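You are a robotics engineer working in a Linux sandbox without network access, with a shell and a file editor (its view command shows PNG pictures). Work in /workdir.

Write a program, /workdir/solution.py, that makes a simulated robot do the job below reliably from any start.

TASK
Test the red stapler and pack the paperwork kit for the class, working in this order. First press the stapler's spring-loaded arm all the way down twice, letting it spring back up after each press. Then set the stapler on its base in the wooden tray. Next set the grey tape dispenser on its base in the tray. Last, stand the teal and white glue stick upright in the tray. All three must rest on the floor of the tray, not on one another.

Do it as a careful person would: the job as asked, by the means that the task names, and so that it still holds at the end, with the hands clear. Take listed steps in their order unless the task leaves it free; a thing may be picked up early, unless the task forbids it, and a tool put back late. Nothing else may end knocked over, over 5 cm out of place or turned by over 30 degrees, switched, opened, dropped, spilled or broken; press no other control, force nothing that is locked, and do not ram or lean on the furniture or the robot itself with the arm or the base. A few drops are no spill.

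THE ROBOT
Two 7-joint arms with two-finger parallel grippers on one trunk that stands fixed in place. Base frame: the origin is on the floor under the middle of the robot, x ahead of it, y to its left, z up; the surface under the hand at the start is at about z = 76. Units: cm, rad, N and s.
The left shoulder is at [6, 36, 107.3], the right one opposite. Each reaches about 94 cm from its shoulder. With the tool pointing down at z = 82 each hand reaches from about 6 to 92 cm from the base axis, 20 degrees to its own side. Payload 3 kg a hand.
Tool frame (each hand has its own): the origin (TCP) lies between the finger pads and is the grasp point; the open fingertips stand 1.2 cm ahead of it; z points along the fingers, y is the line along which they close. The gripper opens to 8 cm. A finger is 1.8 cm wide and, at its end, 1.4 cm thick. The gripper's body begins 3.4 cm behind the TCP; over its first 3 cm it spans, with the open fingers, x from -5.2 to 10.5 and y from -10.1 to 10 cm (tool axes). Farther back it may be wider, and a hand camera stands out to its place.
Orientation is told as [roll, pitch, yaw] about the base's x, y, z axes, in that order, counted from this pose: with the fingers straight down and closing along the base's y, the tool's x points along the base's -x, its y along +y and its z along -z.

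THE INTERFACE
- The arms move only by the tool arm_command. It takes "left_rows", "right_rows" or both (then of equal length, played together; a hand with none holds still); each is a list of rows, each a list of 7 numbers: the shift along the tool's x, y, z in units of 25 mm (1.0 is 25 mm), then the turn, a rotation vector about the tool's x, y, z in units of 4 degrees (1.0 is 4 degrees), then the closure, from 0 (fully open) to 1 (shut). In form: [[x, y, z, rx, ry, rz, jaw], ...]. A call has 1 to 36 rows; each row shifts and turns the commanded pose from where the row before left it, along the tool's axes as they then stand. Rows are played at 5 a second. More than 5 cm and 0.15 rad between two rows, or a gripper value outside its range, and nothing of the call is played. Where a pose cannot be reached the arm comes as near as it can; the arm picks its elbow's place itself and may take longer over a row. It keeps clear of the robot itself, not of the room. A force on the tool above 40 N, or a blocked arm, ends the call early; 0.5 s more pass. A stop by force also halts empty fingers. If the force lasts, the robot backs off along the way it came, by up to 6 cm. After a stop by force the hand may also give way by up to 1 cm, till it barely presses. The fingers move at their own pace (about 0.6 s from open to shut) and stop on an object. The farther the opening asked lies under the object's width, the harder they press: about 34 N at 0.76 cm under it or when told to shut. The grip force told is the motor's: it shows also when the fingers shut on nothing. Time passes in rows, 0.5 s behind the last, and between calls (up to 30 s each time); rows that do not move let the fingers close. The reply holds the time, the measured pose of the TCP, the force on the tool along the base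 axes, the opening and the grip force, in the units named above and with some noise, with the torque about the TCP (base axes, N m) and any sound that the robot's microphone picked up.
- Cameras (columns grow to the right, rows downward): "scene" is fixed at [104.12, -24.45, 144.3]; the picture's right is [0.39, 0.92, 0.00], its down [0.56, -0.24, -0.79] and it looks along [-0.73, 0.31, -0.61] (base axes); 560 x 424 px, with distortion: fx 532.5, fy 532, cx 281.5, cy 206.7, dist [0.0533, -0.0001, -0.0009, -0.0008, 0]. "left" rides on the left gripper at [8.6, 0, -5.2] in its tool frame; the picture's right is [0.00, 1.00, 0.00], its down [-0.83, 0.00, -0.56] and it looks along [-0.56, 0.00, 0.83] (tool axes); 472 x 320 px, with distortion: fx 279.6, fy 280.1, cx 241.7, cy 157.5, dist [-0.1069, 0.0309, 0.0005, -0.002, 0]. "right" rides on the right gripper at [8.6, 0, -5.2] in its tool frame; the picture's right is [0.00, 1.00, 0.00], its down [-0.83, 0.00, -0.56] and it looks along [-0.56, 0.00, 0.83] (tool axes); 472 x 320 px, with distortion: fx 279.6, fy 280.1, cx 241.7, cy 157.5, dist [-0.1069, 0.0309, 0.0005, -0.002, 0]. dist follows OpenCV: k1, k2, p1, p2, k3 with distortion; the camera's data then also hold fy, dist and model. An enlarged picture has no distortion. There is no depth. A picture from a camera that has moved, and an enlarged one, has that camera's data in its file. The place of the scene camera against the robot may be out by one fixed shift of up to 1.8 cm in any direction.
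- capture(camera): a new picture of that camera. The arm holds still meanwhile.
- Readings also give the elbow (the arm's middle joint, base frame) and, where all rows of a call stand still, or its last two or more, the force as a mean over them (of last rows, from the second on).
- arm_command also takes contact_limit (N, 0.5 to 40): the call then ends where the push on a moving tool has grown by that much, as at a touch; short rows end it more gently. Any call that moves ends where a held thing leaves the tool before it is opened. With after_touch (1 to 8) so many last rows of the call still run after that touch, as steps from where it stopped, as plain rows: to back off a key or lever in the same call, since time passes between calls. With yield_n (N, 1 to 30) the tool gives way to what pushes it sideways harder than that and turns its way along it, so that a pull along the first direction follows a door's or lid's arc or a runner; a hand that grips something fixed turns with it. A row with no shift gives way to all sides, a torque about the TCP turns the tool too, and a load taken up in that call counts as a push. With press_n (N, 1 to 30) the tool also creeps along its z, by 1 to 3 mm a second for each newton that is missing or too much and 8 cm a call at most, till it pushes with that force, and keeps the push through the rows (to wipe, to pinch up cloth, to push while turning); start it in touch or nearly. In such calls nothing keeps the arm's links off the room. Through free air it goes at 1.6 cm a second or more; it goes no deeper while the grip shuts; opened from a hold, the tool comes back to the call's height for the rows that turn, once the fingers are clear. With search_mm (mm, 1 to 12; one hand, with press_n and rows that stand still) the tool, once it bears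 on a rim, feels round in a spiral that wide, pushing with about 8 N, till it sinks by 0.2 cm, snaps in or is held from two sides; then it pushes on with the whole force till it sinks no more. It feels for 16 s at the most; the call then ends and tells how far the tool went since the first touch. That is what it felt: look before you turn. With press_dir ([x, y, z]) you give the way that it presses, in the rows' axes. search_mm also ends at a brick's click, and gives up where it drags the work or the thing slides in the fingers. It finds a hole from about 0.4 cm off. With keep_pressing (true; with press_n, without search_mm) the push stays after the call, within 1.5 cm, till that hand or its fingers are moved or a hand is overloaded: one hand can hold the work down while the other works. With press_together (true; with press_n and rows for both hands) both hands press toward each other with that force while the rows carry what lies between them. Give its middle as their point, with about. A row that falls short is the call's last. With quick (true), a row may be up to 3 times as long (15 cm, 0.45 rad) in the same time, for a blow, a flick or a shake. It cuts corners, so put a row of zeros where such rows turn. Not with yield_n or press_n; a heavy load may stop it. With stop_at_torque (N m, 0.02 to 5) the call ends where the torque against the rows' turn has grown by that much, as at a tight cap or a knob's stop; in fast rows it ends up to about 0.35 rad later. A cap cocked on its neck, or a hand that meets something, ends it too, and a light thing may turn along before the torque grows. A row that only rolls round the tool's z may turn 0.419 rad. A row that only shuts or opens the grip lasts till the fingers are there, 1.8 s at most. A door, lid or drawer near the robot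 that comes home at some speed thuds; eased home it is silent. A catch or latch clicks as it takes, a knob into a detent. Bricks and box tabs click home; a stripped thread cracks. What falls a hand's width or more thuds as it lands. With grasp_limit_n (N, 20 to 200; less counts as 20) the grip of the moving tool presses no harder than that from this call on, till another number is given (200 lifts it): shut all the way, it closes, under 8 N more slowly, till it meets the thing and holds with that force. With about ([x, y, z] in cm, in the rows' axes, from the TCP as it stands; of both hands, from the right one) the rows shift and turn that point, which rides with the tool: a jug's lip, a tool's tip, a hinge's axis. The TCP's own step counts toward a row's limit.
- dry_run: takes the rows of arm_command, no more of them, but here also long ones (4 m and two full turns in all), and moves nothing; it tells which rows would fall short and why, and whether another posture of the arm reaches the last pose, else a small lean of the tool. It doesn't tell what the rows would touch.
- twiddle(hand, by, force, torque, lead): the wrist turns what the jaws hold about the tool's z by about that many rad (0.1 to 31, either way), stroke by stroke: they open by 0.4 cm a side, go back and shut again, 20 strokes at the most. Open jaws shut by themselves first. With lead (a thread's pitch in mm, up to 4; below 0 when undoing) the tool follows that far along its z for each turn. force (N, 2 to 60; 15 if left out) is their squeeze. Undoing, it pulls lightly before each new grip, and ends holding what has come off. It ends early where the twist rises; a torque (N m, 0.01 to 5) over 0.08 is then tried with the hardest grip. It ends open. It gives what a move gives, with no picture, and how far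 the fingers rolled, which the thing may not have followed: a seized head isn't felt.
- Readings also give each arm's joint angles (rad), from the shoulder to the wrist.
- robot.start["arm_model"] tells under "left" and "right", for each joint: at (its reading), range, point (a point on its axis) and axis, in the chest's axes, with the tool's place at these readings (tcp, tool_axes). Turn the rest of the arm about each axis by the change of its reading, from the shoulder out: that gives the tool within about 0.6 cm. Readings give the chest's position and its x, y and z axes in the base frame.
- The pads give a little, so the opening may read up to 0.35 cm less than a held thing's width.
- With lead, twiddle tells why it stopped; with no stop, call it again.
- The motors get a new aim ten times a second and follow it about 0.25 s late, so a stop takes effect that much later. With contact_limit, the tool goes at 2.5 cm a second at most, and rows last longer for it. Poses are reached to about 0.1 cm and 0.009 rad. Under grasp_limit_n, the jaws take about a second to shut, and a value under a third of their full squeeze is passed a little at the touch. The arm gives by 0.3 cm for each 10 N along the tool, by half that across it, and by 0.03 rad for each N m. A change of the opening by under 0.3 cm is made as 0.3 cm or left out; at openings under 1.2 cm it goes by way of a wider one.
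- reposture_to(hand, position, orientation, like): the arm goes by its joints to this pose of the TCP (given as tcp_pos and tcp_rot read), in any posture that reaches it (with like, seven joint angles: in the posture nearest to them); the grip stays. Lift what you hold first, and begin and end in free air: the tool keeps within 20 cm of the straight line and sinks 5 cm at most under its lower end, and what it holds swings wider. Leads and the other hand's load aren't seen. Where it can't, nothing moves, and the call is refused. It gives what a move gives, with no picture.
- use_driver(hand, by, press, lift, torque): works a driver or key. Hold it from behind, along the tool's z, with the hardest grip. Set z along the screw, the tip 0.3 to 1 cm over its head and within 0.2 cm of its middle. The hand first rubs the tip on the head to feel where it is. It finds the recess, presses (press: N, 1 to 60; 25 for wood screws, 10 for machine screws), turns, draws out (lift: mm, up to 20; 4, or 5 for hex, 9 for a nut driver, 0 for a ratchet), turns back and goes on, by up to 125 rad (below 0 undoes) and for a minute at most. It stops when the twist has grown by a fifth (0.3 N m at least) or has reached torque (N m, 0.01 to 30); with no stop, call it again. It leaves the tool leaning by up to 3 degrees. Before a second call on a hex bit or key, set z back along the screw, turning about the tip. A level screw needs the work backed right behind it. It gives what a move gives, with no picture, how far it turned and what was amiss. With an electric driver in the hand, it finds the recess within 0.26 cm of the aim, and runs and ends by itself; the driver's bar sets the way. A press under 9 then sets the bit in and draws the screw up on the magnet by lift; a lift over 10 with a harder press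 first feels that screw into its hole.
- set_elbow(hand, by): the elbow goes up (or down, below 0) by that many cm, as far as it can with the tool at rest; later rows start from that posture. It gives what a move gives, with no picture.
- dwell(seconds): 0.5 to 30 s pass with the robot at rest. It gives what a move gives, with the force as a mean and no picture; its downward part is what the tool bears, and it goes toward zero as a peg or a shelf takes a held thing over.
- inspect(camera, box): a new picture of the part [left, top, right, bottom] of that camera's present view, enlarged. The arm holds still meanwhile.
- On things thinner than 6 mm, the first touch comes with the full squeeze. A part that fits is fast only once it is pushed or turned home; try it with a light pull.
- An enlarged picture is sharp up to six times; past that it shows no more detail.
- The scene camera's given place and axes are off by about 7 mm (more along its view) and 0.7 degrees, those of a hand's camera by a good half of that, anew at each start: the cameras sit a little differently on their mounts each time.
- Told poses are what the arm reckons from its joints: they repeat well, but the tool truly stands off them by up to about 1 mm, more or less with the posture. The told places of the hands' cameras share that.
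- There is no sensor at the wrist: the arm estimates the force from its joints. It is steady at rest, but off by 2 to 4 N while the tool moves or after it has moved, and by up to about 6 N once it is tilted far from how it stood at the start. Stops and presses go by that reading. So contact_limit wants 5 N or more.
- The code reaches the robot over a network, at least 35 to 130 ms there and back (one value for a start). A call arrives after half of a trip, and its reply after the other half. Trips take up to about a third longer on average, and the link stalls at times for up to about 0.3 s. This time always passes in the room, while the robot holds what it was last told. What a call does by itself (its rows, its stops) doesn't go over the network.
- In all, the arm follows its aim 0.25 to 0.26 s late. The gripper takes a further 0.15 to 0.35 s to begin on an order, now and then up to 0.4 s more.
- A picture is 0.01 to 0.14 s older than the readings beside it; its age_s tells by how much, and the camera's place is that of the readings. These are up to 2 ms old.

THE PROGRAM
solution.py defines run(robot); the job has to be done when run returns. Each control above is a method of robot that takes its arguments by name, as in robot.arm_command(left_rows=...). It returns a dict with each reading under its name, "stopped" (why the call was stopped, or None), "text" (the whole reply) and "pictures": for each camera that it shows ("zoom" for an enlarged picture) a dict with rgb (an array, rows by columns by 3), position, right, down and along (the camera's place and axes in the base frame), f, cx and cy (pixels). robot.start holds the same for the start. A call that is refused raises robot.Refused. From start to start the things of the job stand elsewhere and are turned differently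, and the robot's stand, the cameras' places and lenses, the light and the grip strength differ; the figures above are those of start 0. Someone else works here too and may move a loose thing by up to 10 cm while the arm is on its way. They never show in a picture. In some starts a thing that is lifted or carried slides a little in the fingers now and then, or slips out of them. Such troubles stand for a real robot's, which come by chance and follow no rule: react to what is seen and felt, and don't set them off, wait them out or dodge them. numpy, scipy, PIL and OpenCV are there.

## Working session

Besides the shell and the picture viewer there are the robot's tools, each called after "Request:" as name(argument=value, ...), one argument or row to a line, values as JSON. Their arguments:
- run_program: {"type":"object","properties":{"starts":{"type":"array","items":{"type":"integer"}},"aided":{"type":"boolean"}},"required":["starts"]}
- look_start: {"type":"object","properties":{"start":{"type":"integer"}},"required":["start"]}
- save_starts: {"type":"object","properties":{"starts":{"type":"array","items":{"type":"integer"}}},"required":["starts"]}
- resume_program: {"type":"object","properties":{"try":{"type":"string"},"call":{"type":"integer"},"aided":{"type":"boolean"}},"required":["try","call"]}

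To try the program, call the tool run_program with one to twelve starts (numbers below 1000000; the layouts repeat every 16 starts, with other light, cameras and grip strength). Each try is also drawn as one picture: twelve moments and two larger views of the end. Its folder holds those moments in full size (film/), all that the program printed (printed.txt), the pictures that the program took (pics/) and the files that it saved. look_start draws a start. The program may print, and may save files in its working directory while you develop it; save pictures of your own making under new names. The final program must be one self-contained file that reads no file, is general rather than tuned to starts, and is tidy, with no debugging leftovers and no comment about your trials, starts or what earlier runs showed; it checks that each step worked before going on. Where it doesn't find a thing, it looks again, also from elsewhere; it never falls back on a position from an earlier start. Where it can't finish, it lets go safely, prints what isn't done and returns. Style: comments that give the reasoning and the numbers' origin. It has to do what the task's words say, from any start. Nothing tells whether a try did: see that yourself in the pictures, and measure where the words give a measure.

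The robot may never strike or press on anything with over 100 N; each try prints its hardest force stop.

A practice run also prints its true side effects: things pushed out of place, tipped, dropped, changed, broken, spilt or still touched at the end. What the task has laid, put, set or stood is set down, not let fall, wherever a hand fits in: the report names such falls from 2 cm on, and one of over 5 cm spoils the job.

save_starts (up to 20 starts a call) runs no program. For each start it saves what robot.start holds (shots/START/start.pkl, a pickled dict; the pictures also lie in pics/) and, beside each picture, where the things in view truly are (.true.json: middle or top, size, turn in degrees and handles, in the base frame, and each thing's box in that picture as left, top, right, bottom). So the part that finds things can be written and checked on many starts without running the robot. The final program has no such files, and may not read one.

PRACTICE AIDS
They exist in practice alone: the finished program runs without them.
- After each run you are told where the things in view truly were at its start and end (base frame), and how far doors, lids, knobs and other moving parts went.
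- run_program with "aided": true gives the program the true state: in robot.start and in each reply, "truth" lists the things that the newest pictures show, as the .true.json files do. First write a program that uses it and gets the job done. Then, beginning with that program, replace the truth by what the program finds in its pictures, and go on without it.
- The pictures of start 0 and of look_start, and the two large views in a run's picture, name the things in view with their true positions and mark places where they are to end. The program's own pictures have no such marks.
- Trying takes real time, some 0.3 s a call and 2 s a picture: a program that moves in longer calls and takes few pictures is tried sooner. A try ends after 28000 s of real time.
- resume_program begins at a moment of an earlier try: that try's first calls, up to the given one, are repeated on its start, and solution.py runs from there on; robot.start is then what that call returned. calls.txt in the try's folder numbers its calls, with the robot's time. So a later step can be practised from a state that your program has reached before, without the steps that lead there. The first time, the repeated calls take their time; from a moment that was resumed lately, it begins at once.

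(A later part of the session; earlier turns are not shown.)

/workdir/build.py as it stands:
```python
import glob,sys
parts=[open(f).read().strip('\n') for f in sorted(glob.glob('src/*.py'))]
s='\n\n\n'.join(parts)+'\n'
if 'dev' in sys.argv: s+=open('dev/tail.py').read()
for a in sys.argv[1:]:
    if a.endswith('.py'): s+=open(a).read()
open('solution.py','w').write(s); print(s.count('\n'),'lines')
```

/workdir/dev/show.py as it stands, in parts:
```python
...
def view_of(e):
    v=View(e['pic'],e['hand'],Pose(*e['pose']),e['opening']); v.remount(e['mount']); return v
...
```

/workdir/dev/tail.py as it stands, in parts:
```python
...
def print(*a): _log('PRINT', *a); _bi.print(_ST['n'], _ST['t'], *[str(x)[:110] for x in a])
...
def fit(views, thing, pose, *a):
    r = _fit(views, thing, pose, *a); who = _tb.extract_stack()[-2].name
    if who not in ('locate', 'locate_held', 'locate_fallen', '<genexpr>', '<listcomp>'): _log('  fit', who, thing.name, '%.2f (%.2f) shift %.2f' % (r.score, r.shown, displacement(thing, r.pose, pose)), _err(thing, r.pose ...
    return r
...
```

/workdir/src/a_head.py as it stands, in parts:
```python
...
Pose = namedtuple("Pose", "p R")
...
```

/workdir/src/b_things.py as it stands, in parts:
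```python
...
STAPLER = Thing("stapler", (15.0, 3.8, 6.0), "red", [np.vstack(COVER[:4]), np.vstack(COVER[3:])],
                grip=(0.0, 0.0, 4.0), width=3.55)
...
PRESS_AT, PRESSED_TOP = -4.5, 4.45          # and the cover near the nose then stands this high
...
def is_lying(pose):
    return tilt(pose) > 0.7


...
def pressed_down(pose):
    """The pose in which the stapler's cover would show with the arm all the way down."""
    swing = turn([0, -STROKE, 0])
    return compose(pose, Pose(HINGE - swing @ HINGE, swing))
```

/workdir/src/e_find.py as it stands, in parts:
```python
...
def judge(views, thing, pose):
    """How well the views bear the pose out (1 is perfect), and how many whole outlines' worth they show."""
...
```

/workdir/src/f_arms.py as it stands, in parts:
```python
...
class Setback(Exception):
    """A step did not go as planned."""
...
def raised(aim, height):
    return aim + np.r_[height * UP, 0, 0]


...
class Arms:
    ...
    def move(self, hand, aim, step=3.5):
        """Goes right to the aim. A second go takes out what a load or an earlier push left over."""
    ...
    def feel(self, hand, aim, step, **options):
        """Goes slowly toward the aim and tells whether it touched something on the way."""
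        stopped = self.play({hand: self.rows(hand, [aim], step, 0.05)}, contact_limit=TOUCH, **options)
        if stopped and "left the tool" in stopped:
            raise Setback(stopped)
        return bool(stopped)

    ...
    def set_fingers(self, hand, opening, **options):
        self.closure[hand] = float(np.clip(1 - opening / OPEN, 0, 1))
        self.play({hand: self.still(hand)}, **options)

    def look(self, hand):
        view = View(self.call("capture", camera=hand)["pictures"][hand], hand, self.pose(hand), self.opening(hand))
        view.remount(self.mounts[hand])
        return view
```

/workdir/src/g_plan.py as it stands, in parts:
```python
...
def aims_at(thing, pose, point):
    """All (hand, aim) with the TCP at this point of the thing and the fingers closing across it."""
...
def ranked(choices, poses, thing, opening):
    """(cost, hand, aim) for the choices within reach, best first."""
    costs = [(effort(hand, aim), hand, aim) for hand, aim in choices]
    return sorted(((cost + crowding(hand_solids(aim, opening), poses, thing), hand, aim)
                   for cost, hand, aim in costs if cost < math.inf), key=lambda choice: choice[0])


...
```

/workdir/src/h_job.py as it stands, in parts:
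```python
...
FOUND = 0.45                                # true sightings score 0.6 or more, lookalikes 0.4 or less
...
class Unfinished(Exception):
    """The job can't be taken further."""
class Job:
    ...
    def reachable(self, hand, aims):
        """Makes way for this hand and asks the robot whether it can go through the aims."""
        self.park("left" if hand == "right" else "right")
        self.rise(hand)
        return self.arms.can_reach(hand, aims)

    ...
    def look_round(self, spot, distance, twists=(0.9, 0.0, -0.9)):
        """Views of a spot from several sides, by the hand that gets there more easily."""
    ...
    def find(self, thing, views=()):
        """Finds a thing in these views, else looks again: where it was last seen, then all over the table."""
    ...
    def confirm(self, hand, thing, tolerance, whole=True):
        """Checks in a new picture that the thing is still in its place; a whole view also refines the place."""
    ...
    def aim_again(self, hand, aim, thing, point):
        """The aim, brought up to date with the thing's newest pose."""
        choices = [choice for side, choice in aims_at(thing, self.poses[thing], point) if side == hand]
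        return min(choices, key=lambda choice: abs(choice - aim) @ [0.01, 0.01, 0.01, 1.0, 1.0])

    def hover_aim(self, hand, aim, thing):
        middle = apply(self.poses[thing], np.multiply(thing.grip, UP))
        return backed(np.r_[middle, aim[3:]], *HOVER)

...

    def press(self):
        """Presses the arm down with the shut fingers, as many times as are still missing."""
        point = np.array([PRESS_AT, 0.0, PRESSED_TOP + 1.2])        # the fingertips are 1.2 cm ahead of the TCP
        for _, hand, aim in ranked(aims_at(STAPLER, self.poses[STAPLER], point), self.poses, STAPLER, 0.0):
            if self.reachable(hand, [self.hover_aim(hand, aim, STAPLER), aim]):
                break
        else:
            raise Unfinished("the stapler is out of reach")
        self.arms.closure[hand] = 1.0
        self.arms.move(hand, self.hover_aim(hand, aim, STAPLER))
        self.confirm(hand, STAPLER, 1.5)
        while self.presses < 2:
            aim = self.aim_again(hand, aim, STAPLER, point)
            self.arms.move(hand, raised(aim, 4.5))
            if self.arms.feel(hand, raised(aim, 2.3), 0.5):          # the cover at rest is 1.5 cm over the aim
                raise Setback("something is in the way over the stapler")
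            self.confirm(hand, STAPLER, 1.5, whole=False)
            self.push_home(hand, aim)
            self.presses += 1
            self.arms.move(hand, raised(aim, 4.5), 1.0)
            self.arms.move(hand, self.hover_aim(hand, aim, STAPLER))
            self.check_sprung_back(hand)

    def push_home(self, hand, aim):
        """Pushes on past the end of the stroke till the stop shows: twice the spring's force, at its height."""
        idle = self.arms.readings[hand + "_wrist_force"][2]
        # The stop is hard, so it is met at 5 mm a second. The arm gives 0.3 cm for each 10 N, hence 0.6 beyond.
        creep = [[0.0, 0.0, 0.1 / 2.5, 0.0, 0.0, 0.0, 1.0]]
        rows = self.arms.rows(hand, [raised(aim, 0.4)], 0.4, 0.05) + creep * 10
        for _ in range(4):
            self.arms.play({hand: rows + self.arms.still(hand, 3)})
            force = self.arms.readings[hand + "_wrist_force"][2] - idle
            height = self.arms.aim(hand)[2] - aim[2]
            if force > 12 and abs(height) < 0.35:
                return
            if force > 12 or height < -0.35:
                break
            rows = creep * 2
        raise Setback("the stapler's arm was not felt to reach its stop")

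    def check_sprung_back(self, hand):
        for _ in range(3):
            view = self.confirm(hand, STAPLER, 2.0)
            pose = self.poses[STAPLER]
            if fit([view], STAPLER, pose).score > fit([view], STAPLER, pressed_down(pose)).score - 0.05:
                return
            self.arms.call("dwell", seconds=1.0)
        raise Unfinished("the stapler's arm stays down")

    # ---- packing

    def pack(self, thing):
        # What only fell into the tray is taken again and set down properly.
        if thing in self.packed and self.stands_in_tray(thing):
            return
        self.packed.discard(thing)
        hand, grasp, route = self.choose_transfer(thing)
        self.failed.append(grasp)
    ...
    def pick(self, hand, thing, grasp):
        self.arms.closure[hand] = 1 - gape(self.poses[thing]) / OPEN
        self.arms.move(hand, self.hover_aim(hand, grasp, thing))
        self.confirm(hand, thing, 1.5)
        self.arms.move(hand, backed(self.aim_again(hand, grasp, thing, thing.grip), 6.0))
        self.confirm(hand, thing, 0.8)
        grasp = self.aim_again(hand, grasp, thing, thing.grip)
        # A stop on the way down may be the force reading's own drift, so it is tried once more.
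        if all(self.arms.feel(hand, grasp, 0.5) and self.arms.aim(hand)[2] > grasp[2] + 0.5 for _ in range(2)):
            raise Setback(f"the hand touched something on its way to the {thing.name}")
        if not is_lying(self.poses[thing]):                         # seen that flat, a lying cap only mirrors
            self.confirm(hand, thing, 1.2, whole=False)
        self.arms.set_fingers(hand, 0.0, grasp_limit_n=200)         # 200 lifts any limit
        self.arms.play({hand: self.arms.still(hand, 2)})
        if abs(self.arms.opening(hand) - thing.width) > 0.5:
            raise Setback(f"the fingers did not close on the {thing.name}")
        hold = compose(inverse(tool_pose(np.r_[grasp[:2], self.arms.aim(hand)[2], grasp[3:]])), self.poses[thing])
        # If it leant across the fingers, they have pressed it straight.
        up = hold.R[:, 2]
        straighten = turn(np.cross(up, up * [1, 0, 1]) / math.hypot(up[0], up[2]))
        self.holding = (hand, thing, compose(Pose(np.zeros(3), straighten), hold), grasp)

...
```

Request:
run_program(
  starts=[121,122,123,124,125,126,127,128,129,130,131,132],
  aided=true,
)

```text
start 121: the program ran to its end; ended at 161 s after 135 calls; force stops 0; side effects: none; picture: runs/021_start121/film.png
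truly, at the start (base frame, cm): stapler arm middle [54.6, 26.8, 80.1], turned to -0.0 degrees (shut 0.0, open 9.0); stapler middle [54.5, 26.9, 77.6], turned -66.0 degrees; tray top [59.6, 3.1, 76.6], turned -93.0 degrees; tape dispenser middle [55.2, -35.4, 79.6], turned -140.0 degrees; glue stick middle [69.0, 18.8, 80.8], turned 103.0 degrees; wooden project tray middle [59.6, 3.1, 77.4], turned -93.0 degrees; bead jar lid middle [74.0, 55.0, 84.4], turned -90.0 degrees; braided zip pull middle [77.4, -15.1, 76.4], turned 8.0 degrees; braided zip pull middle [77.4, -9.9, 76.4], turned -6.0 degrees; bead jar middle [74.0, 55.0, 80.4], turned -90.0 degrees; flip lid middle [86.8, -9.9, 80.9], turned to -0.0 degrees (shut 0.0, open 140.0); bead jar lid middle [74.0, 64.0, 84.4], turned -90.0 degrees; receipt pad middle [79.0, -35.0, 76.4], turned -90.0 degrees; flip lid middle [88.2, -9.8, 80.9], turned to -0.0 degrees (shut 0.0, open 140.0)
truly, at the end (base frame, cm): stapler arm middle [54.8, 0.4, 80.7], turned to -0.0 degrees (shut 0.0, open 9.0); stapler middle [54.8, 0.5, 78.2], turned -91.0 degrees; tray top [59.6, 3.1, 76.6], turned -93.0 degrees; tape dispenser middle [63.3, 0.6, 80.2], turned -91.0 degrees; glue stick middle [58.0, 11.7, 81.4], turned 100.0 degrees
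truly, parts that move: stapler arm turns from 0 (shut) to 9 (open) degrees: -0 at the start, -0 to 9 on the way, -0 at the end; flip lid turns from 0 (shut) to 140 (open) degrees: -0 at the start, -0 to -0 on the way, -0 at the end; flip lid turns from 0 (shut) to 140 (open) degrees: -0 at the start, -0 to -0 on the way, -0 at the end; flip lid turns from 0 (shut) to 140 (open) degrees: -0 at the start, -0 to -0 on the way, -0 at the end; flip lid turns from 0 (shut) to 140 (open) degrees: -0 at the start, -0 to -0 on the way, -0 at the end; flip lid turns from 0 (shut) to 140 (open) degrees: -0 at the start, -0 to -0 on the way, -0 at the end
16 20.4 Setback: the stapler is not where it was
135 161.1 Done: the stapler is tested and the kit is packed.

start 122: the program ran to its end; ended at 149 s after 119 calls; force stops 0; side effects: none; picture: runs/021_start122/film.png
truly, at the start (base frame, cm): stapler arm middle [46.0, 39.7, 80.1], turned to -0.0 degrees (shut 0.0, open 9.0); stapler middle [46.1, 39.7, 77.6], turned 173.0 degrees; tray top [53.4, 19.7, 76.6], turned 5.0 degrees; tape dispenser middle [54.1, -25.7, 79.6], turned 73.0 degrees; glue stick middle [67.0, 1.1, 80.8], turned 128.0 degrees; braided zip pull middle [72.4, -10.1, 76.4], turned 8.0 degrees; braided zip pull middle [72.4, -4.9, 76.4], turned -6.0 degrees; bead jar lid middle [69.0, 60.0, 84.4], turned -90.0 degrees; wooden project tray middle [53.4, 19.7, 77.4], turned 5.0 degrees; flip lid middle [81.8, -4.9, 80.9], turned to -0.0 degrees (shut 0.0, open 140.0); bead jar middle [69.0, 60.0, 80.4], turned -90.0 degrees; flip lid middle [83.2, -4.8, 80.9], turned to -0.0 degrees (shut 0.0, open 140.0); pale pink bead box middle [81.8, -5.0, 78.4], turned -85.0 degrees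; flip lid middle [84.5, -4.6, 80.9], turned to -0.0 degrees (shut 0.0, open 140.0); silver bead box middle [83.2, -5.0, 78.4], turned -87.0 degrees; bead jar lid middle [69.0, 69.0, 84.4], turned -90.0 degrees
truly, at the end (base frame, cm): stapler arm middle [50.3, 24.6, 80.7], turned to -0.0 degrees (shut 0.0, open 9.0); stapler middle [50.5, 24.6, 78.2], turned -175.0 degrees; tray top [53.4, 19.7, 76.6], turned 5.0 degrees; tape dispenser middle [51.1, 15.6, 80.2], turned 5.0 degrees; glue stick middle [61.0, 20.6, 81.4], turned 132.0 degrees
truly, parts that move: stapler arm turns from 0 (shut) to 9 (open) degrees: -0 at the start, -0 to 9 on the way, -0 at the end; flip lid turns from 0 (shut) to 140 (open) degrees: -0 at the start, -0 to -0 on the way, -0 at the end; flip lid turns from 0 (shut) to 140 (open) degrees: -0 at the start, -0 to -0 on the way, -0 at the end; flip lid turns from 0 (shut) to 140 (open) degrees: -0 at the start, -0 to -0 on the way, -0 at the end; flip lid turns from 0 (shut) to 140 (open) degrees: -0 at the start, -0 to -0 on the way, -0 at the end; flip lid turns from 0 (shut) to 140 (open) degrees: -0 at the start, -0 to -0 on the way, -0 at the end
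119 149.2 Done: the stapler is tested and the kit is packed.

start 123: the program ran to its end; ended at 146 s after 105 calls; force stops 0; side effects: none; picture: runs/021_start123/film.png
truly, at the start (base frame, cm): stapler arm middle [67.8, 38.8, 80.1], turned to -0.0 degrees (shut 0.0, open 9.0); stapler middle [67.8, 38.9, 77.6], turned -98.0 degrees; tray top [56.0, 6.4, 76.6], turned 62.0 degrees; tape dispenser middle [50.5, -22.6, 79.6], turned 59.0 degrees; glue stick middle [75.1, 4.6, 80.8], turned -172.0 degrees; wooden project tray middle [56.0, 6.4, 77.4], turned 62.0 degrees; braided zip pull middle [77.4, -10.1, 76.4], turned 8.0 degrees; braided zip pull middle [77.4, -4.9, 76.4], turned -6.0 degrees; flip lid middle [86.8, -4.9, 80.9], turned to -0.0 degrees (shut 0.0, open 140.0); receipt pad middle [79.0, -30.0, 76.4], turned -90.0 degrees; flip lid middle [88.2, -4.8, 80.9], turned to -0.0 degrees (shut 0.0, open 140.0); flip lid middle [89.5, -4.6, 80.9], turned to -0.0 degrees (shut 0.0, open 140.0); pale pink bead box middle [86.8, -5.0, 78.4], turned -85.0 degrees; silver bead box middle [88.2, -5.0, 78.4], turned -87.0 degrees; flip lid middle [90.8, -4.7, 80.9], turned to -0.0 degrees (shut 0.0, open 140.0); peach bead box middle [89.5, -4.8, 78.4], turned -85.0 degrees
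truly, at the end (base frame, cm): stapler arm middle [50.5, 6.2, 80.7], turned to -0.0 degrees (shut 0.0, open 9.0); stapler middle [50.5, 6.3, 78.2], turned -118.0 degrees; tray top [56.0, 6.4, 76.6], turned 62.0 degrees; tape dispenser middle [58.2, 2.3, 80.2], turned 63.0 degrees; glue stick middle [61.5, 12.9, 81.4], turned 163.0 degrees
truly, parts that move: stapler arm turns from 0 (shut) to 9 (open) degrees: -0 at the start, -0 to 9 on the way, -0 at the end; flip lid turns from 0 (shut) to 140 (open) degrees: -0 at the start, -0 to -0 on the way, -0 at the end; flip lid turns from 0 (shut) to 140 (open) degrees: -0 at the start, -0 to -0 on the way, -0 at the end; flip lid turns from 0 (shut) to 140 (open) degrees: -0 at the start, -0 to -0 on the way, -0 at the end; flip lid turns from 0 (shut) to 140 (open) degrees: -0 at the start, -0 to -0 on the way, -0 at the end; flip lid turns from 0 (shut) to 140 (open) degrees: -0 at the start, -0 to -0 on the way, -0 at the end
105 145.7 Done: the stapler is tested and the kit is packed.

start 124: the program ran to its end; ended at 170 s after 137 calls; force stops 0; side effects: none; picture: runs/021_start124/film.png
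truly, at the start (base frame, cm): stapler arm middle [55.4, 24.3, 80.1], turned to -0.0 degrees (shut 0.0, open 9.0); stapler middle [55.3, 24.3, 77.6], turned -6.0 degrees; tray top [50.9, 4.3, 76.6], turned -97.0 degrees; tape dispenser middle [57.4, -31.8, 79.6], turned 179.0 degrees; glue stick middle [70.7, 13.0, 80.8], turned 62.0 degrees; braided zip pull middle [72.4, -10.1, 76.4], turned 8.0 degrees; flip lid middle [81.8, -4.9, 80.9], turned to -0.0 degrees (shut 0.0, open 140.0); wooden project tray middle [50.9, 4.3, 77.4], turned -97.0 degrees; braided zip pull middle [72.4, -4.9, 76.4], turned -6.0 degrees; flip lid middle [83.2, -4.8, 80.9], turned to -0.0 degrees (shut 0.0, open 140.0); flip lid middle [84.5, -4.6, 80.9], turned to -0.0 degrees (shut 0.0, open 140.0); pale pink bead box middle [81.8, -5.0, 78.4], turned -85.0 degrees; flip lid middle [85.8, -4.7, 80.9], turned to -0.0 degrees (shut 0.0, open 140.0); silver bead box middle [83.2, -5.0, 78.4], turned -87.0 degrees; peach bead box middle [84.5, -4.8, 78.4], turned -85.0 degrees; pale pink bead box middle [85.9, -4.8, 78.4], turned -86.0 degrees
truly, at the end (base frame, cm): stapler arm middle [45.7, 2.1, 80.7], turned to -0.0 degrees (shut 0.0, open 9.0); stapler middle [45.7, 2.3, 78.2], turned -97.0 degrees; tray top [50.9, 4.3, 76.6], turned -97.0 degrees; tape dispenser middle [54.2, 1.4, 80.2], turned 83.0 degrees; glue stick middle [49.7, 12.9, 81.4], turned 54.0 degrees
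truly, parts that move: stapler arm turns from 0 (shut) to 9 (open) degrees: -0 at the start, -0 to 9 on the way, -0 at the end; flip lid turns from 0 (shut) to 140 (open) degrees: -0 at the start, -0 to -0 on the way, -0 at the end; flip lid turns from 0 (shut) to 140 (open) degrees: -0 at the start, -0 to -0 on the way, -0 at the end; flip lid turns from 0 (shut) to 140 (open) degrees: -0 at the start, -0 to -0 on the way, -0 at the end; flip lid turns from 0 (shut) to 140 (open) degrees: -0 at the start, -0 to -0 on the way, -0 at the end; flip lid turns from 0 (shut) to 140 (open) degrees: -0 at the start, -0 to -0 on the way, -0 at the end
57 71.5 Setback: the tape dispenser is not where it was
137 169.7 Done: the stapler is tested and the kit is packed.

start 125: the program ran to its end; ended at 138 s after 102 calls; force stops 0; side effects: none; picture: runs/021_start125/film.png
truly, at the start (base frame, cm): stapler arm middle [55.0, 31.0, 80.1], turned to -0.0 degrees (shut 0.0, open 9.0); stapler middle [54.9, 31.0, 77.6], turned -13.0 degrees; tray top [53.2, 12.0, 76.6], turned 9.0 degrees; tape dispenser middle [60.7, -17.1, 79.6], turned -174.0 degrees; glue stick middle [81.3, -2.2, 80.8], turned -29.0 degrees; braided zip pull middle [77.4, -15.1, 76.4], turned 8.0 degrees; braided zip pull middle [77.4, -9.9, 76.4], turned -6.0 degrees; flip lid middle [86.8, -9.9, 80.9], turned to -0.0 degrees (shut 0.0, open 140.0); flip lid middle [88.2, -9.8, 80.9], turned to -0.0 degrees (shut 0.0, open 140.0); pale pink bead box middle [86.8, -10.0, 78.4], turned -85.0 degrees; flip lid middle [89.5, -9.6, 80.9], turned to -0.0 degrees (shut 0.0, open 140.0); receipt pad middle [79.0, -35.0, 76.4], turned -90.0 degrees; bead jar lid middle [74.0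, 55.0, 84.4], turned -90.0 degrees; silver bead box middle [88.2, -10.0, 78.4], turned -87.0 degrees; flip lid middle [90.8, -9.7, 80.9], turned to -0.0 degrees (shut 0.0, open 140.0); peach bead box middle [89.5, -9.8, 78.4], turned -85.0 degrees
truly, at the end (base frame, cm): stapler arm middle [50.1, 16.3, 80.7], turned to -0.0 degrees (shut 0.0, open 9.0); stapler middle [49.9, 16.3, 78.2], turned 8.0 degrees; tray top [53.2, 12.0, 76.6], turned 9.0 degrees; tape dispenser middle [51.4, 7.8, 80.2], turned -172.0 degrees; glue stick middle [62.0, 9.3, 81.4], turned -31.0 degrees; bead jar lid middle [74.0, 55.0, 84.4], turned -90.0 degrees; bead jar lid middle [74.0, 64.0, 84.4], turned -90.0 degrees; bead jar middle [74.0, 55.0, 80.4], turned -90.0 degrees; bead jar middle [74.0, 64.0, 80.4], turned -90.0 degrees
truly, parts that move: stapler arm turns from 0 (shut) to 9 (open) degrees: -0 at the start, -0 to 9 on the way, -0 at the end; flip lid turns from 0 (shut) to 140 (open) degrees: -0 at the start, -0 to -0 on the way, -0 at the end; flip lid turns from 0 (shut) to 140 (open) degrees: -0 at the start, -0 to -0 on the way, -0 at the end; flip lid turns from 0 (shut) to 140 (open) degrees: -0 at the start, -0 to -0 on the way, -0 at the end; flip lid turns from 0 (shut) to 140 (open) degrees: -0 at the start, -0 to -0 on the way, -0 at the end
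102 138.3 Done: the stapler is tested and the kit is packed.

start 126: the program ran to its end; ended at 146 s after 108 calls; force stops 0; side effects: none; picture: runs/021_start126/film.png
truly, at the start (base frame, cm): stapler arm middle [49.5, 30.7, 80.1], turned to -0.0 degrees (shut 0.0, open 9.0); stapler middle [49.6, 30.7, 77.6], turned 162.0 degrees; tray top [53.7, 7.2, 76.6], turned -177.0 degrees; tape dispenser middle [62.6, -28.4, 79.6], turned -94.0 degrees; glue stick middle [84.5, 3.9, 80.8], turned -142.0 degrees; bead jar lid middle [74.0, 55.0, 84.4], turned -90.0 degrees; bead jar middle [74.0, 55.0, 80.4], turned -90.0 degrees; bead jar lid middle [74.0, 64.0, 84.4], turned -90.0 degrees; wooden project tray middle [53.7, 7.2, 77.4], turned -177.0 degrees; bead jar middle [74.0, 64.0, 80.4], turned -90.0 degrees; braided zip pull middle [77.4, -15.1, 76.4], turned 8.0 degrees; braided zip pull middle [77.4, -9.9, 76.4], turned -6.0 degrees; pattern handout middle [87.8, 35.4, 76.0], its own corners [[74.1, 47.3, 76.0], [72.0, 26.4, 76.0], [101.6, 23.6, 76.5], [103.6, 44.5, 76.0]], 100% lying open
truly, at the end (base frame, cm): stapler arm middle [56.2, 12.3, 80.7], turned to -0.0 degrees (shut 0.0, open 9.0); stapler middle [56.4, 12.3, 78.2], turned -177.0 degrees; tray top [53.7, 7.2, 76.6], turned -177.0 degrees; tape dispenser middle [57.0, 3.4, 80.2], turned -178.0 degrees; glue stick middle [45.5, 8.8, 81.4], turned -111.0 degrees
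truly, parts that move: stapler arm turns from 0 (shut) to 9 (open) degrees: -0 at the start, -0 to 9 on the way, -0 at the end; flip lid turns from 0 (shut) to 140 (open) degrees: -0 at the start, -0 to -0 on the way, -0 at the end; flip lid turns from 0 (shut) to 140 (open) degrees: -0 at the start, -0 to -0 on the way, -0 at the end; flip lid turns from 0 (shut) to 140 (open) degrees: -0 at the start, -0 to -0 on the way, -0 at the end; flip lid turns from 0 (shut) to 140 (open) degrees: -0 at the start, -0 to -0 on the way, -0 at the end
108 145.5 Done: the stapler is tested and the kit is packed.

start 127: the program ran to its end; ended at 174 s after 133 calls; force stops 0; side effects: none; picture: runs/021_start127/film.png
truly, at the start (base frame, cm): stapler arm middle [58.8, 25.9, 80.1], turned to -0.0 degrees (shut 0.0, open 9.0); stapler middle [58.7, 25.9, 77.6], turned 6.0 degrees; tray top [58.8, 2.5, 76.6], turned -105.0 degrees; tape dispenser middle [51.2, -29.8, 79.6], turned 59.0 degrees; glue stick middle [65.2, -19.5, 80.8], turned 11.0 degrees; bead jar lid middle [74.0, 50.0, 84.4], turned -90.0 degrees; bead jar middle [74.0, 50.0, 80.4], turned -90.0 degrees; wooden project tray middle [58.8, 2.5, 77.4], turned -105.0 degrees; bead jar lid middle [74.0, 59.0, 84.4], turned -90.0 degrees; braided zip pull middle [77.4, -20.1, 76.4], turned 8.0 degrees; braided zip pull middle [77.4, -14.9, 76.4], turned -6.0 degrees; pattern handout middle [87.8, 30.4, 76.0], its own corners [[74.1, 42.3, 76.0], [72.0, 21.4, 76.0], [101.6, 18.6, 76.5], [103.6, 39.5, 76.0]], 100% lying open; bead jar middle [74.0, 59.0, 80.4], turned -90.0 degrees
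truly, at the end (base frame, cm): stapler arm middle [54.9, 6.3, 80.7], turned to -0.0 degrees (shut 0.0, open 9.0); stapler middle [54.9, 6.2, 78.2], turned 76.0 degrees; tray top [58.8, 2.5, 76.6], turned -104.0 degrees; tape dispenser middle [63.2, 4.3, 80.2], turned 76.0 degrees; glue stick middle [54.8, -5.0, 81.4], turned 3.0 degrees; bead jar lid middle [74.0, 50.0, 84.4], turned -90.0 degrees; bead jar lid middle [74.0, 59.0, 84.4], turned -90.0 degrees; bead jar middle [74.0, 50.0, 80.4], turned -90.0 degrees; bead jar middle [74.0, 59.0, 80.4], turned -90.0 degrees
truly, parts that move: stapler arm turns from 0 (shut) to 9 (open) degrees: -0 at the start, -0 to 9 on the way, -0 at the end; flip lid turns from 0 (shut) to 140 (open) degrees: -0 at the start, -0 to -0 on the way, -0 at the end; flip lid turns from 0 (shut) to 140 (open) degrees: -0 at the start, -0 to -0 on the way, -0 at the end; flip lid turns from 0 (shut) to 140 (open) degrees: -0 at the start, -0 to -0 on the way, -0 at the end; flip lid turns from 0 (shut) to 140 (open) degrees: -0 at the start, -0 to -0 on the way, -0 at the end
16 21.1 Setback: the stapler is not where it was
133 174.2 Done: the stapler is tested and the kit is packed.

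start 128: the program ran to its end; ended at 202 s after 164 calls; force stops 0; side effects: none; picture: runs/021_start128/film.png
truly, at the start (base frame, cm): stapler arm middle [54.6, 26.8, 80.1], turned to -0.0 degrees (shut 0.0, open 9.0); stapler middle [54.6, 26.7, 77.6], turned 110.0 degrees; tray top [48.2, 5.0, 76.6], turned -86.0 degrees; tape dispenser middle [45.8, -25.1, 79.6], turned -133.0 degrees; glue stick middle [67.1, 12.2, 80.8], turned -77.0 degrees; braided zip pull middle [72.4, -10.1, 76.4], turned 8.0 degrees; braided zip pull middle [72.4, -4.9, 76.4], turned -6.0 degrees; receipt pad middle [74.0, -30.0, 76.4], turned -90.0 degrees; flip lid middle [81.8, -4.9, 80.9], turned to -0.0 degrees (shut 0.0, open 140.0); bead jar lid middle [69.0, 60.0, 84.4], turned -90.0 degrees; flip lid middle [83.2, -4.8, 80.9], turned to -0.0 degrees (shut 0.0, open 140.0); flip lid middle [84.5, -4.6, 80.9], turned to -0.0 degrees (shut 0.0, open 140.0); pale pink bead box middle [81.8, -5.0, 78.4], turned -85.0 degrees; silver bead box middle [83.2, -5.0, 78.4], turned -87.0 degrees; flip lid middle [85.8, -4.7, 80.9], turned to -0.0 degrees (shut 0.0, open 140.0); peach bead box middle [84.5, -4.8, 78.4], turned -85.0 degrees
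truly, at the end (base frame, cm): stapler arm middle [53.3, 2.7, 80.7], turned to -0.0 degrees (shut 0.0, open 9.0); stapler middle [53.3, 2.5, 78.2], turned 94.0 degrees; tray top [48.2, 5.0, 76.6], turned -86.0 degrees; tape dispenser middle [44.5, 1.9, 80.2], turned -86.0 degrees; glue stick middle [49.7, 13.5, 81.4], turned -75.0 degrees
truly, parts that move: stapler arm turns from 0 (shut) to 9 (open) degrees: -0 at the start, -0 to 9 on the way, -0 at the end; flip lid turns from 0 (shut) to 140 (open) degrees: -0 at the start, -0 to -0 on the way, -0 at the end; flip lid turns from 0 (shut) to 140 (open) degrees: -0 at the start, -0 to -0 on the way, -0 at the end; flip lid turns from 0 (shut) to 140 (open) degrees: -0 at the start, -0 to -0 on the way, -0 at the end; flip lid turns from 0 (shut) to 140 (open) degrees: -0 at the start, -0 to -0 on the way, -0 at the end; flip lid turns from 0 (shut) to 140 (open) degrees: -0 at the start, -0 to -0 on the way, -0 at the end
39 53.8 Setback: stopped in row 5 (left hand): the held thing left the tool; the commanded pose is now the measured on
67 82.4 Setback: the hand touched something on its way to the stapler
164 201.8 Done: the stapler is tested and the kit is packed.

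start 129: the program ran to its end; ended at 164 s after 135 calls; force stops 0; side effects: none; picture: runs/021_start129/film.png
truly, at the start (base frame, cm): stapler arm middle [54.5, 25.1, 80.1], turned to -0.0 degrees (shut 0.0, open 9.0); stapler middle [54.5, 25.2, 77.6], turned -109.0 degrees; tray top [57.7, -4.2, 76.6], turned 118.0 degrees; tape dispenser middle [50.5, -31.4, 79.6], turned -91.0 degrees; glue stick middle [63.6, 15.3, 80.8], turned -61.0 degrees; braided zip pull middle [77.4, -20.1, 76.4], turned 8.0 degrees; braided zip pull middle [77.4, -14.9, 76.4], turned -6.0 degrees; flip lid middle [86.8, -14.9, 80.9], turned to -0.0 degrees (shut 0.0, open 140.0); flip lid middle [88.2, -14.8, 80.9], turned to -0.0 degrees (shut 0.0, open 140.0); wooden project tray middle [57.7, -4.2, 77.4], turned 118.0 degrees; pale pink bead box middle [86.8, -15.0, 78.4], turned -85.0 degrees; flip lid middle [89.5, -14.6, 80.9], turned to -0.0 degrees (shut 0.0, open 140.0); silver bead box middle [88.2, -15.0, 78.4], turned -87.0 degrees; receipt pad middle [79.0, -40.0, 76.4], turned -90.0 degrees; flip lid middle [90.8, -14.7, 80.9], turned to -0.0 degrees (shut 0.0, open 140.0); peach bead box middle [89.5, -14.8, 78.4], turned -85.0 degrees
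truly, at the end (base frame, cm): stapler arm middle [63.5, -4.4, 80.7], turned to -0.0 degrees (shut 0.0, open 9.0); stapler middle [63.4, -4.2, 78.2], turned -62.0 degrees; tray top [57.7, -4.2, 76.6], turned 118.0 degrees; tape dispenser middle [55.5, -8.0, 80.2], turned -61.0 degrees; glue stick middle [53.7, 3.3, 81.4], turned -59.0 degrees
truly, parts that move: stapler arm turns from 0 (shut) to 9 (open) degrees: -0 at the start, -0 to 9 on the way, -0 at the end; flip lid turns from 0 (shut) to 140 (open) degrees: -0 at the start, -0 to -0 on the way, -0 at the end; flip lid turns from 0 (shut) to 140 (open) degrees: -0 at the start, -0 to -0 on the way, -0 at the end; flip lid turns from 0 (shut) to 140 (open) degrees: -0 at the start, -0 to -0 on the way, -0 at the end; flip lid turns from 0 (shut) to 140 (open) degrees: -0 at the start, -0 to -0 on the way, -0 at the end; flip lid turns from 0 (shut) to 140 (open) degrees: -0 at the start, -0 to -0 on the way, -0 at the end
57 72.6 Setback: the tape dispenser is not where it was
135 164.3 Done: the stapler is tested and the kit is packed.

start 130: the program ran to its end; ended at 152 s after 111 calls; force stops 0; side effects: none; picture: runs/021_start130/film.png
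truly, at the start (base frame, cm): stapler arm middle [61.4, 29.0, 80.1], turned to -0.0 degrees (shut 0.0, open 9.0); stapler middle [61.5, 29.1, 77.6], turned -130.0 degrees; tray top [54.4, -1.3, 76.6], turned 59.0 degrees; tape dispenser middle [60.4, -25.9, 79.6], turned -111.0 degrees; glue stick middle [87.7, 10.5, 80.8], turned -179.0 degrees; bead jar lid middle [74.0, 60.0, 84.4], turned -90.0 degrees; bead jar middle [74.0, 60.0, 80.4], turned -90.0 degrees; wooden project tray middle [54.4, -1.3, 77.4], turned 59.0 degrees; bead jar lid middle [74.0, 69.0, 84.4], turned -90.0 degrees; pattern handout middle [87.8, 40.4, 76.0], its own corners [[74.1, 52.3, 76.0], [72.0, 31.4, 76.0], [101.6, 28.6, 76.5], [103.6, 49.5, 76.0]], 100% lying open; bead jar middle [74.0, 69.0, 80.4], turned -90.0 degrees; braided zip pull middle [77.4, -10.1, 76.4], turned 8.0 degrees; pattern handout middle [89.5, 27.7, 76.0], its own corners [[73.8, 36.9, 76.0], [75.6, 16.0, 76.3], [105.2, 18.4, 76.0], [103.4, 39.3, 76.0]], 100% lying open; braided zip pull middle [77.4, -4.9, 76.4], turned -6.0 degrees
truly, at the end (base frame, cm): stapler arm middle [48.9, -1.3, 80.7], turned to -0.0 degrees (shut 0.0, open 9.0); stapler middle [49.0, -1.2, 78.2], turned -121.0 degrees; tray top [54.4, -1.3, 76.6], turned 59.0 degrees; tape dispenser middle [56.6, -5.5, 80.2], turned -121.0 degrees; glue stick middle [55.3, 7.7, 81.4], turned 86.0 degrees
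truly, parts that move: stapler arm turns from 0 (shut) to 9 (open) degrees: -0 at the start, -0 to 9 on the way, -0 at the end; flip lid turns from 0 (shut) to 140 (open) degrees: -0 at the start, -0 to -0 on the way, -0 at the end; flip lid turns from 0 (shut) to 140 (open) degrees: -0 at the start, -0 to -0 on the way, -0 at the end; flip lid turns from 0 (shut) to 140 (open) degrees: -0 at the start, -0 to -0 on the way, -0 at the end; flip lid turns from 0 (shut) to 140 (open) degrees: -0 at the start, -0 to -0 on the way, -0 at the end; flip lid turns from 0 (shut) to 140 (open) degrees: -0 at the start, -0 to -0 on the way, -0 at the end
111 152.0 Done: the stapler is tested and the kit is packed.

start 131: the program ran to its end; ended at 145 s after 115 calls; force stops 0; side effects: none; picture: runs/021_start131/film.png
truly, at the start (base frame, cm): stapler arm middle [48.9, 12.5, 80.1], turned to -0.0 degrees (shut 0.0, open 9.0); stapler middle [49.0, 12.6, 77.6], turned -114.0 degrees; tray top [50.9, -6.7, 76.6], turned -176.0 degrees; tape dispenser middle [52.5, -29.6, 79.6], turned -68.0 degrees; glue stick middle [66.8, 10.0, 80.8], turned 154.0 degrees; braided zip pull middle [72.4, -15.1, 76.4], turned 8.0 degrees; receipt pad middle [74.0, -35.0, 76.4], turned -90.0 degrees; wooden project tray middle [50.9, -6.7, 77.4], turned -176.0 degrees; braided zip pull middle [72.4, -9.9, 76.4], turned -6.0 degrees; flip lid middle [81.8, -9.9, 80.9], turned to -0.0 degrees (shut 0.0, open 140.0); flip lid middle [83.2, -9.8, 80.9], turned to -0.0 degrees (shut 0.0, open 140.0); pale pink bead box middle [81.8, -10.0, 78.4], turned -85.0 degrees; flip lid middle [84.5, -9.6, 80.9], turned to -0.0 degrees (shut 0.0, open 140.0); silver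 bead box middle [83.2, -10.0, 78.4], turned -87.0 degrees; flip lid middle [85.8, -9.7, 80.9], turned to -0.0 degrees (shut 0.0, open 140.0); peach bead box middle [84.5, -9.8, 78.4], turned -85.0 degrees
truly, at the end (base frame, cm): stapler arm middle [47.9, -2.1, 80.7], turned to -0.0 degrees (shut 0.0, open 9.0); stapler middle [48.1, -2.1, 78.2], turned -176.0 degrees; tray top [50.9, -6.7, 76.6], turned -176.0 degrees; tape dispenser middle [48.8, -10.6, 80.2], turned -176.0 degrees; glue stick middle [58.7, -2.1, 81.4], turned 160.0 degrees
truly, parts that move: stapler arm turns from 0 (shut) to 9 (open) degrees: -0 at the start, -0 to 9 on the way, -0 at the end; flip lid turns from 0 (shut) to 140 (open) degrees: -0 at the start, -0 to -0 on the way, -0 at the end; flip lid turns from 0 (shut) to 140 (open) degrees: -0 at the start, -0 to -0 on the way, -0 at the end; flip lid turns from 0 (shut) to 140 (open) degrees: -0 at the start, -0 to -0 on the way, -0 at the end; flip lid turns from 0 (shut) to 140 (open) degrees: -0 at the start, -0 to -0 on the way, -0 at the end; flip lid turns from 0 (shut) to 140 (open) degrees: -0 at the start, -0 to -0 on the way, -0 at the end; purple lighter key slides from 0 (shut) to 5 (open) mm: -0 at the start, -0 to -0 on the way, -0 at the end
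115 145.2 Done: the stapler is tested and the kit is packed.

start 132: the program ran to its end; ended at 33 s after 26 calls; force stops 0; side effects: none; picture: runs/021_start132/film.png
truly, at the start (base frame, cm): stapler arm middle [59.4, 35.9, 80.1], turned to -0.0 degrees (shut 0.0, open 9.0); stapler middle [59.3, 35.8, 77.6], turned 23.0 degrees; tray top [51.3, 0.4, 76.6], turned -94.0 degrees; tape dispenser middle [51.9, -29.9, 79.6], turned 89.0 degrees; glue stick middle [66.4, 20.0, 80.8], turned -2.0 degrees; braided zip pull middle [77.4, -15.1, 76.4], turned 8.0 degrees; braided zip pull middle [77.4, -9.9, 76.4], turned -6.0 degrees; flip lid middle [86.8, -9.9, 80.9], turned to -0.0 degrees (shut 0.0, open 140.0); receipt pad middle [79.0, -35.0, 76.4], turned -90.0 degrees; flip lid middle [88.2, -9.8, 80.9], turned to -0.0 degrees (shut 0.0, open 140.0); pale pink bead box middle [86.8, -10.0, 78.4], turned -85.0 degrees; flip lid middle [89.5, -9.6, 80.9], turned to -0.0 degrees (shut 0.0, open 140.0); silver bead box middle [88.2, -10.0, 78.4], turned -87.0 degrees; flip lid middle [90.8, -9.7, 80.9], turned to -0.0 degrees (shut 0.0, open 140.0); peach bead box middle [89.5, -9.8, 78.4], turned -85.0 degrees; wooden project tray middle [51.3, 0.4, 77.4], turned -94.0 degrees
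truly, at the end (base frame, cm): stapler arm middle [59.5, 35.9, 80.1], turned to -0.0 degrees (shut 0.0, open 9.0); stapler middle [59.4, 35.8, 77.6], turned 23.0 degrees; tray top [51.3, 0.4, 76.6], turned -94.0 degrees; tape dispenser middle [51.9, -29.9, 79.6], turned 89.0 degrees; glue stick middle [66.4, 20.0, 80.8], turned -2.0 degrees; bead jar lid middle [74.0, 55.0, 84.4], turned -90.0 degrees; bead jar middle [74.0, 55.0, 80.4], turned -90.0 degrees; pattern handout middle [87.8, 35.4, 76.0], its own corners [[74.1, 47.3, 76.0], [72.0, 26.4, 76.0], [101.6, 23.6, 76.5], [103.6, 44.5, 76.0]], 100% lying open; bead jar middle [74.0, 64.0, 80.4], turned -90.0 degrees; wooden project tray middle [51.3, 0.4, 77.4], turned -94.0 degrees; pattern handout middle [89.5, 22.7, 76.0], its own corners [[73.8, 31.9, 76.0], [75.6, 11.0, 76.3], [105.2, 13.4, 76.0], [103.4, 34.3, 76.0]], 100% lying open
truly, parts that move: stapler arm turns from 0 (shut) to 9 (open) degrees: -0 at the start, -0 to 9 on the way, -0 at the end; flip lid turns from 0 (shut) to 140 (open) degrees: -0 at the start, -0 to -0 on the way, -0 at the end; flip lid turns from 0 (shut) to 140 (open) degrees: -0 at the start, -0 to -0 on the way, -0 at the end; flip lid turns from 0 (shut) to 140 (open) degrees: -0 at the start, -0 to -0 on the way, -0 at the end; flip lid turns from 0 (shut) to 140 (open) degrees: -0 at the start, -0 to -0 on the way, -0 at the end
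26 32.8 Stopped, as the stapler's arm stays down. Not done: press the stapler twice; set the stapler in the tray; set
```

```bash
cd /workdir && awk '$1>=9' runs/021_start132/trace.txt | cut -c1-200 | grep -v DRY; awk '$1>=36 && $1<=95' runs/021_start128/trace.txt | cut -c1-200; python3 dev/show.py 021_start132:13:stapler 021_start132:20:stapler 021_start132:22:stapler
```

```text
9 10.8 > find tray
9 10.8   locate tray 0.73 (2.94) [51.35  0.29 76.  ] tilt 0 up [0. 0. 1.] err [ 0.05 -0.11  0.  ] -0
9 10.8 > find stapler
9 10.8   locate stapler 0.79 (3.04) [59.62 35.8  76.  ] tilt 0 up [0. 0. 1.] err [ 0.32 -0.    0.  ] 0
9 10.8 > find tape dispenser
9 10.8   locate tape dispenser 0.58 (3.00) [ 51.84 -29.95  76.  ] tilt 0 up [0. 0. 1.] err [-0.06 -0.05  0.  ] 1
9 10.8 > find glue stick
9 10.8   locate glue stick 0.77 (3.62) [66.47 19.95 76.  ] tilt 0 up [0. 0. 1.] err [ 0.07 -0.05  0.05] 0
9 10.8 > press
13 17.1   fit confirm stapler 0.89 (0.88) shift 0.15 err [0.17 0.01 0.  ] 0
15 19.9 feel False dz [-0.06 -0.   -0.02] [-0.1, -0.7, 0.9]
16 19.9   fit confirm stapler 0.91 (0.34) shift 0.12 err [ 0.08 -0.05  0.  ] 0
16 19.9 > push_home left [55.34 34.02 81.65  0.41 -0.  ]
17 24.2 HINGE 9.0
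17 24.2 TEXT heard: thud
17 24.2 pressed -0.060000000000002274 [-7.3, -4.3, 14.6]
18 25.8 HINGE -0.0
21 27.6   fit confirm stapler 0.90 (0.89) shift 0.15 err [0.2  0.03 0.  ] 0
21 27.6   fit check_sprung_back stapler 0.90 (0.89) shift 0.00 err [0.2  0.03 0.  ] 0
21 27.6   fit check_sprung_back stapler 0.98 (0.86) shift 0.83 err [ 1.14  0.43 -0.91] 0
23 29.3   fit confirm stapler 0.89 (0.89) shift 0.00 err [0.2  0.03 0.  ] 0
23 29.3   fit check_sprung_back stapler 0.89 (0.89) shift 0.00 err [0.2  0.03 0.  ] 0
23 29.3   fit check_sprung_back stapler 0.97 (0.86) shift 0.83 err [ 1.15  0.43 -0.91] 0
25 31.1   fit confirm stapler 0.89 (0.89) shift 0.01 err [0.2  0.03 0.  ] 0
25 31.1   fit check_sprung_back stapler 0.89 (0.89) shift 0.00 err [0.2  0.03 0.  ] 0
25 31.1   fit check_sprung_back stapler 0.98 (0.86) shift 0.83 err [ 1.14  0.43 -0.91] 0
26 32.8 PRINT Stopped, as the stapler's arm stays down. Not done: press the stapler twice; set the stapler in the tray; set the tape dispenser in the tray; set the glue stick in the tray.
26 32.8 END cpu 3.3 {'stapler': ([59.4, 35.8, 77.6], 0), 'tape dispenser': ([51.9, -29.9, 79.6], 0), 'glue stick': ([66.4, 20.0, 80.8], 0), 'wooden project tray': ([51.3, 0.4, 77.4], 0)}
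36 49.2   fit confirm stapler 0.97 (0.40) shift 0.04 err [-0.14 -0.23  0.  ] -1
38 52.3 > carry
39 53.8 HELD stapler [-0.41 -0.05  6.83] tilt 0 [76.0, 79.2] 0.0
39 53.8 TEXT stopped in row 5 (left hand): the held thing left the tool; the commanded pose is now the measured one
39 53.8 PRINT Setback: stopped in row 5 (left hand): the held thing left the tool; the commanded pose is now the measured one
39 53.8 > recover stapler
40 55.0 > find stapler
50 64.7   locate stapler 0.95 (3.00) [54.46 26.02 76.  ] tilt 0 up [0. 0. 1.] err [-0.14 -0.18  0.  ] -1
50 64.7 > inspect
60 73.7 > find tray
60 73.7   locate tray 0.84 (2.92) [48.04  4.76 76.  ] tilt 0 up [0. 0. 1.] err [-0.16 -0.24  0.  ] -1
60 73.7 > pack stapler
61 73.7 > pick left stapler [54.46 26.02 80.   -1.24 -0.  ]
63 77.2   fit confirm stapler 0.98 (1.00) shift 0.12 err [-0.15 -0.29  0.  ] -1
65 78.5   fit confirm stapler 0.95 (1.00) shift 0.07 err [-0.19 -0.23  0.  ] -1
66 81.2 HINGE 0.9
66 81.2 MOVED stapler [54.6, 26.2, 77.6] 110.0 -> [59.4, 25.5, 77.6] 89.0 tilt 0
66 81.2 feel True dz [ 0.02 -0.06  2.53] [-0.4, -1.1, 2.9]
67 82.4 HINGE 3.0
67 82.4 feel True dz [ 0.08 -0.1   2.37] [-2.0, -2.9, 5.6]
67 82.4 PRINT Setback: the hand touched something on its way to the stapler
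67 82.4 > recover stapler
69 84.3 HINGE -0.0
69 84.3 > find stapler
79 93.4   locate stapler 0.94 (3.00) [59.32 25.43 76.  ] tilt 0 up [0. 0. 1.] err [-0.08 -0.07  0.  ] -0
79 93.4 > inspect
89 102.6 > find tray
89 102.6   locate tray 0.88 (2.90) [48.07  4.74 76.  ] tilt 0 up [0. 0. 1.] err [-0.13 -0.26  0.  ] -0
89 102.6 > pack stapler
90 102.6 > pick left stapler [59.32 25.43 80.   -1.59 -0.  ]
92 106.3   fit confirm stapler 0.98 (1.00) shift 0.31 err [-0.14 -0.33  0.  ] -1
94 107.6   fit confirm stapler 0.97 (1.00) shift 0.17 err [-0.17 -0.18  0.  ] -0
95 111.0 feel False dz [-0.01 -0.02  0.07] [-0.3, -0.8, -0.5]Traceback (most recent call last):
  File "/workdir/dev/show.py", line 17, in <module>
    d,n,t=a.split(':'); e=entry(d,int(n)); v=view_of(e); name=[k for k in TN if k.startswith(t)][0]; th=TN[name]
                          ~~~~~^^^^^^^^^^
  File "/workdir/dev/show.py", line 3, in entry
    L=pickle.load(open('runs/'+d+'/log.pkl','rb')); return [e for e in L if e['n']==n][0]
                                                           ~~~~~~~~~~~~~~~~~~~~~~~~~~~^^^
IndexError: list index out of range
```

```bash
cd /workdir && python3 - <<'E'
def rep(a,b):
    global s
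    assert s.count(a)==1,(a,s.count(a)); s=s.replace(a,b)
p='src/h_job.py'; s=open(p).read()
a=s.index("    def press(self):"); b=s.index("    def push_home(")
s=s[:a]+'''    def press(self):
        """Presses the arm down with the shut fingers, as many times as are still missing."""
        point = np.array([PRESS_AT, 0.0, PRESSED_TOP + 1.2])        # the fingertips are 1.2 cm ahead of the TCP
        while self.presses < 2:
            for _, hand, aim in ranked(aims_at(STAPLER, self.poses[STAPLER], point), self.poses, STAPLER, 0.0):
                hover = self.hover_aim(hand, aim, STAPLER)
                if self.reachable(hand, [hover, aim]):
                    break
            else:
                raise Unfinished("the stapler is out of reach")
            self.arms.closure[hand] = 1.0
            self.arms.move(hand, hover)
            self.confirm(hand, STAPLER, 1.5)
            aim = self.aim_again(hand, aim, STAPLER, point)
            self.arms.move(hand, raised(aim, 4.5))
            if self.arms.feel(hand, raised(aim, 2.3), 0.5):          # the cover at rest is 1.5 cm over the aim
                raise Setback("something is in the way over the stapler")
            self.confirm(hand, STAPLER, 1.5, whole=False)
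            self.push_home(hand, aim)
            self.presses += 1
            self.arms.move(hand, raised(aim, 4.5), 1.0)
            self.arms.move(hand, hover)
            self.check_sprung_back(hand)

'''+s[b:]
a=s.index("    def check_sprung_back(self"); b=s.index("    # ---- packing")
s=s[:a]+'''    def check_sprung_back(self, hand):
        """The cover must show where it did before the press, from the same place."""
        pose, views = self.poses[STAPLER], [self.arms.look(hand)]
        if judge(views, STAPLER, pose).score > max(FOUND, judge(views, STAPLER, pressed_down(pose)).score):
            return
        # To one view, a shifted cover and a lowered one look alike. Several views tell them apart.
        views += self.look_round(pose.p, 30)
        if fit(views, STAPLER, pressed_down(pose)).score > max(FOUND, fit(views, STAPLER, pose).score + 0.15):
            raise Unfinished("the stapler's arm stays down")
        self.find(STAPLER, views)

'''+s[b:]
a=s.index("        # A stop on the way down may be"); b=s.index("        self.arms.set_fingers(hand, 0.0, grasp_limit_n=200)")
s=s[:a]+'''        # A stop on the way down may be the force reading's own drift: if all looks well, it is tried once more.
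        for _ in range(2):
            self.arms.feel(hand, grasp, 0.5)
            if not is_lying(self.poses[thing]):                     # seen that flat, a lying cap only mirrors
                self.confirm(hand, thing, 1.2, whole=False)
            if self.arms.aim(hand)[2] < grasp[2] + 0.5:
                break
        else:
            raise Setback(f"the hand touched something on its way to the {thing.name}")
'''+s[b:]
open(p,'w').write(s)
E
cat > dev/t24.py <<'E'
# spring-back check, offline: no-slide scores in the view after the press; multi-view sliding scores
from show import *
import glob,os
from multiprocessing import Pool
def one(d):
    L=pickle.load(open(d+'/log.pkl','rb')); out=[]; mv=[]
    tr=open(d+'/trace.txt').read().split('\n'); ns=[int(l.split()[0]) for l in tr if ' pressed ' in l]
    for n in ns:
        c=[e for e in L if e['n']>n]
        if not c: continue
        e=c[0]; v=view_of(e); p=Pose(*e['poses']['stapler']); out.append((d,e['n'],judge([v],STAPLER,p).score,judge([v],STAPLER,pressed_down(p)).score))
    for i in range(len(L)-2):
        if all(e['tag']=='look_round' for e in L[i:i+3]) and L[i-1]['tag']!='look_round' and 'stapler' in L[i]['poses']:
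            vs=[view_of(e) for e in L[i:i+3]]; a=fit(vs,STAPLER,Pose(*L[i]['poses']['stapler']))
            if a.shown>2 and a.score>.5: mv.append((a.score,fit(vs,STAPLER,pressed_down(a.pose)).score)); break
    return out,mv
if __name__=='__main__':
    ds=[d for d in sorted(glob.glob('runs/009_*')+glob.glob('runs/0[1-9]*')) if os.path.exists(d+'/log.pkl')]
    R=Pool(2).map(one,ds); A=[x for o,_ in R for x in o]; M=np.array([x for _,m in R for x in m]); S=np.array([x[2:] for x in A])
    print(len(S),np.percentile(S[:,0],[0,5,50]),np.percentile(S[:,0]-S[:,1],[0,2,10,50])); print(sorted(A,key=lambda x:x[2]-x[3])[:5]); print(len(M),np.percentile(M[:,0]-M[:,1],[0,5,50,100]))
E
python3 dev/t24.py
```

```text
123 [0.86 0.9  0.95] [0.1  0.12 0.3  0.35]
[('runs/009_start14', 38, np.float64(0.9038382265358132), np.float64(0.8072179774866175)), ('runs/009_start14', 47, np.float64(0.9618137087294256), np.float64(0.8617606614473553)), ('runs/013_start101', 21, np.float64(0.9812162794794532), np.float64(0.8652783673350645)), ('runs/021_start128', 21, np.float64(0.963322283972611), np.float64(0.833454602196828)), ('runs/018_start115', 21, np.float64(0.8897299891810638), np.float64(0.6381213692829267))]
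54 [0.08 0.37 0.46 0.65]
```

```bash
cd /workdir && python3 build.py dev
```

```text
1378 lines
```

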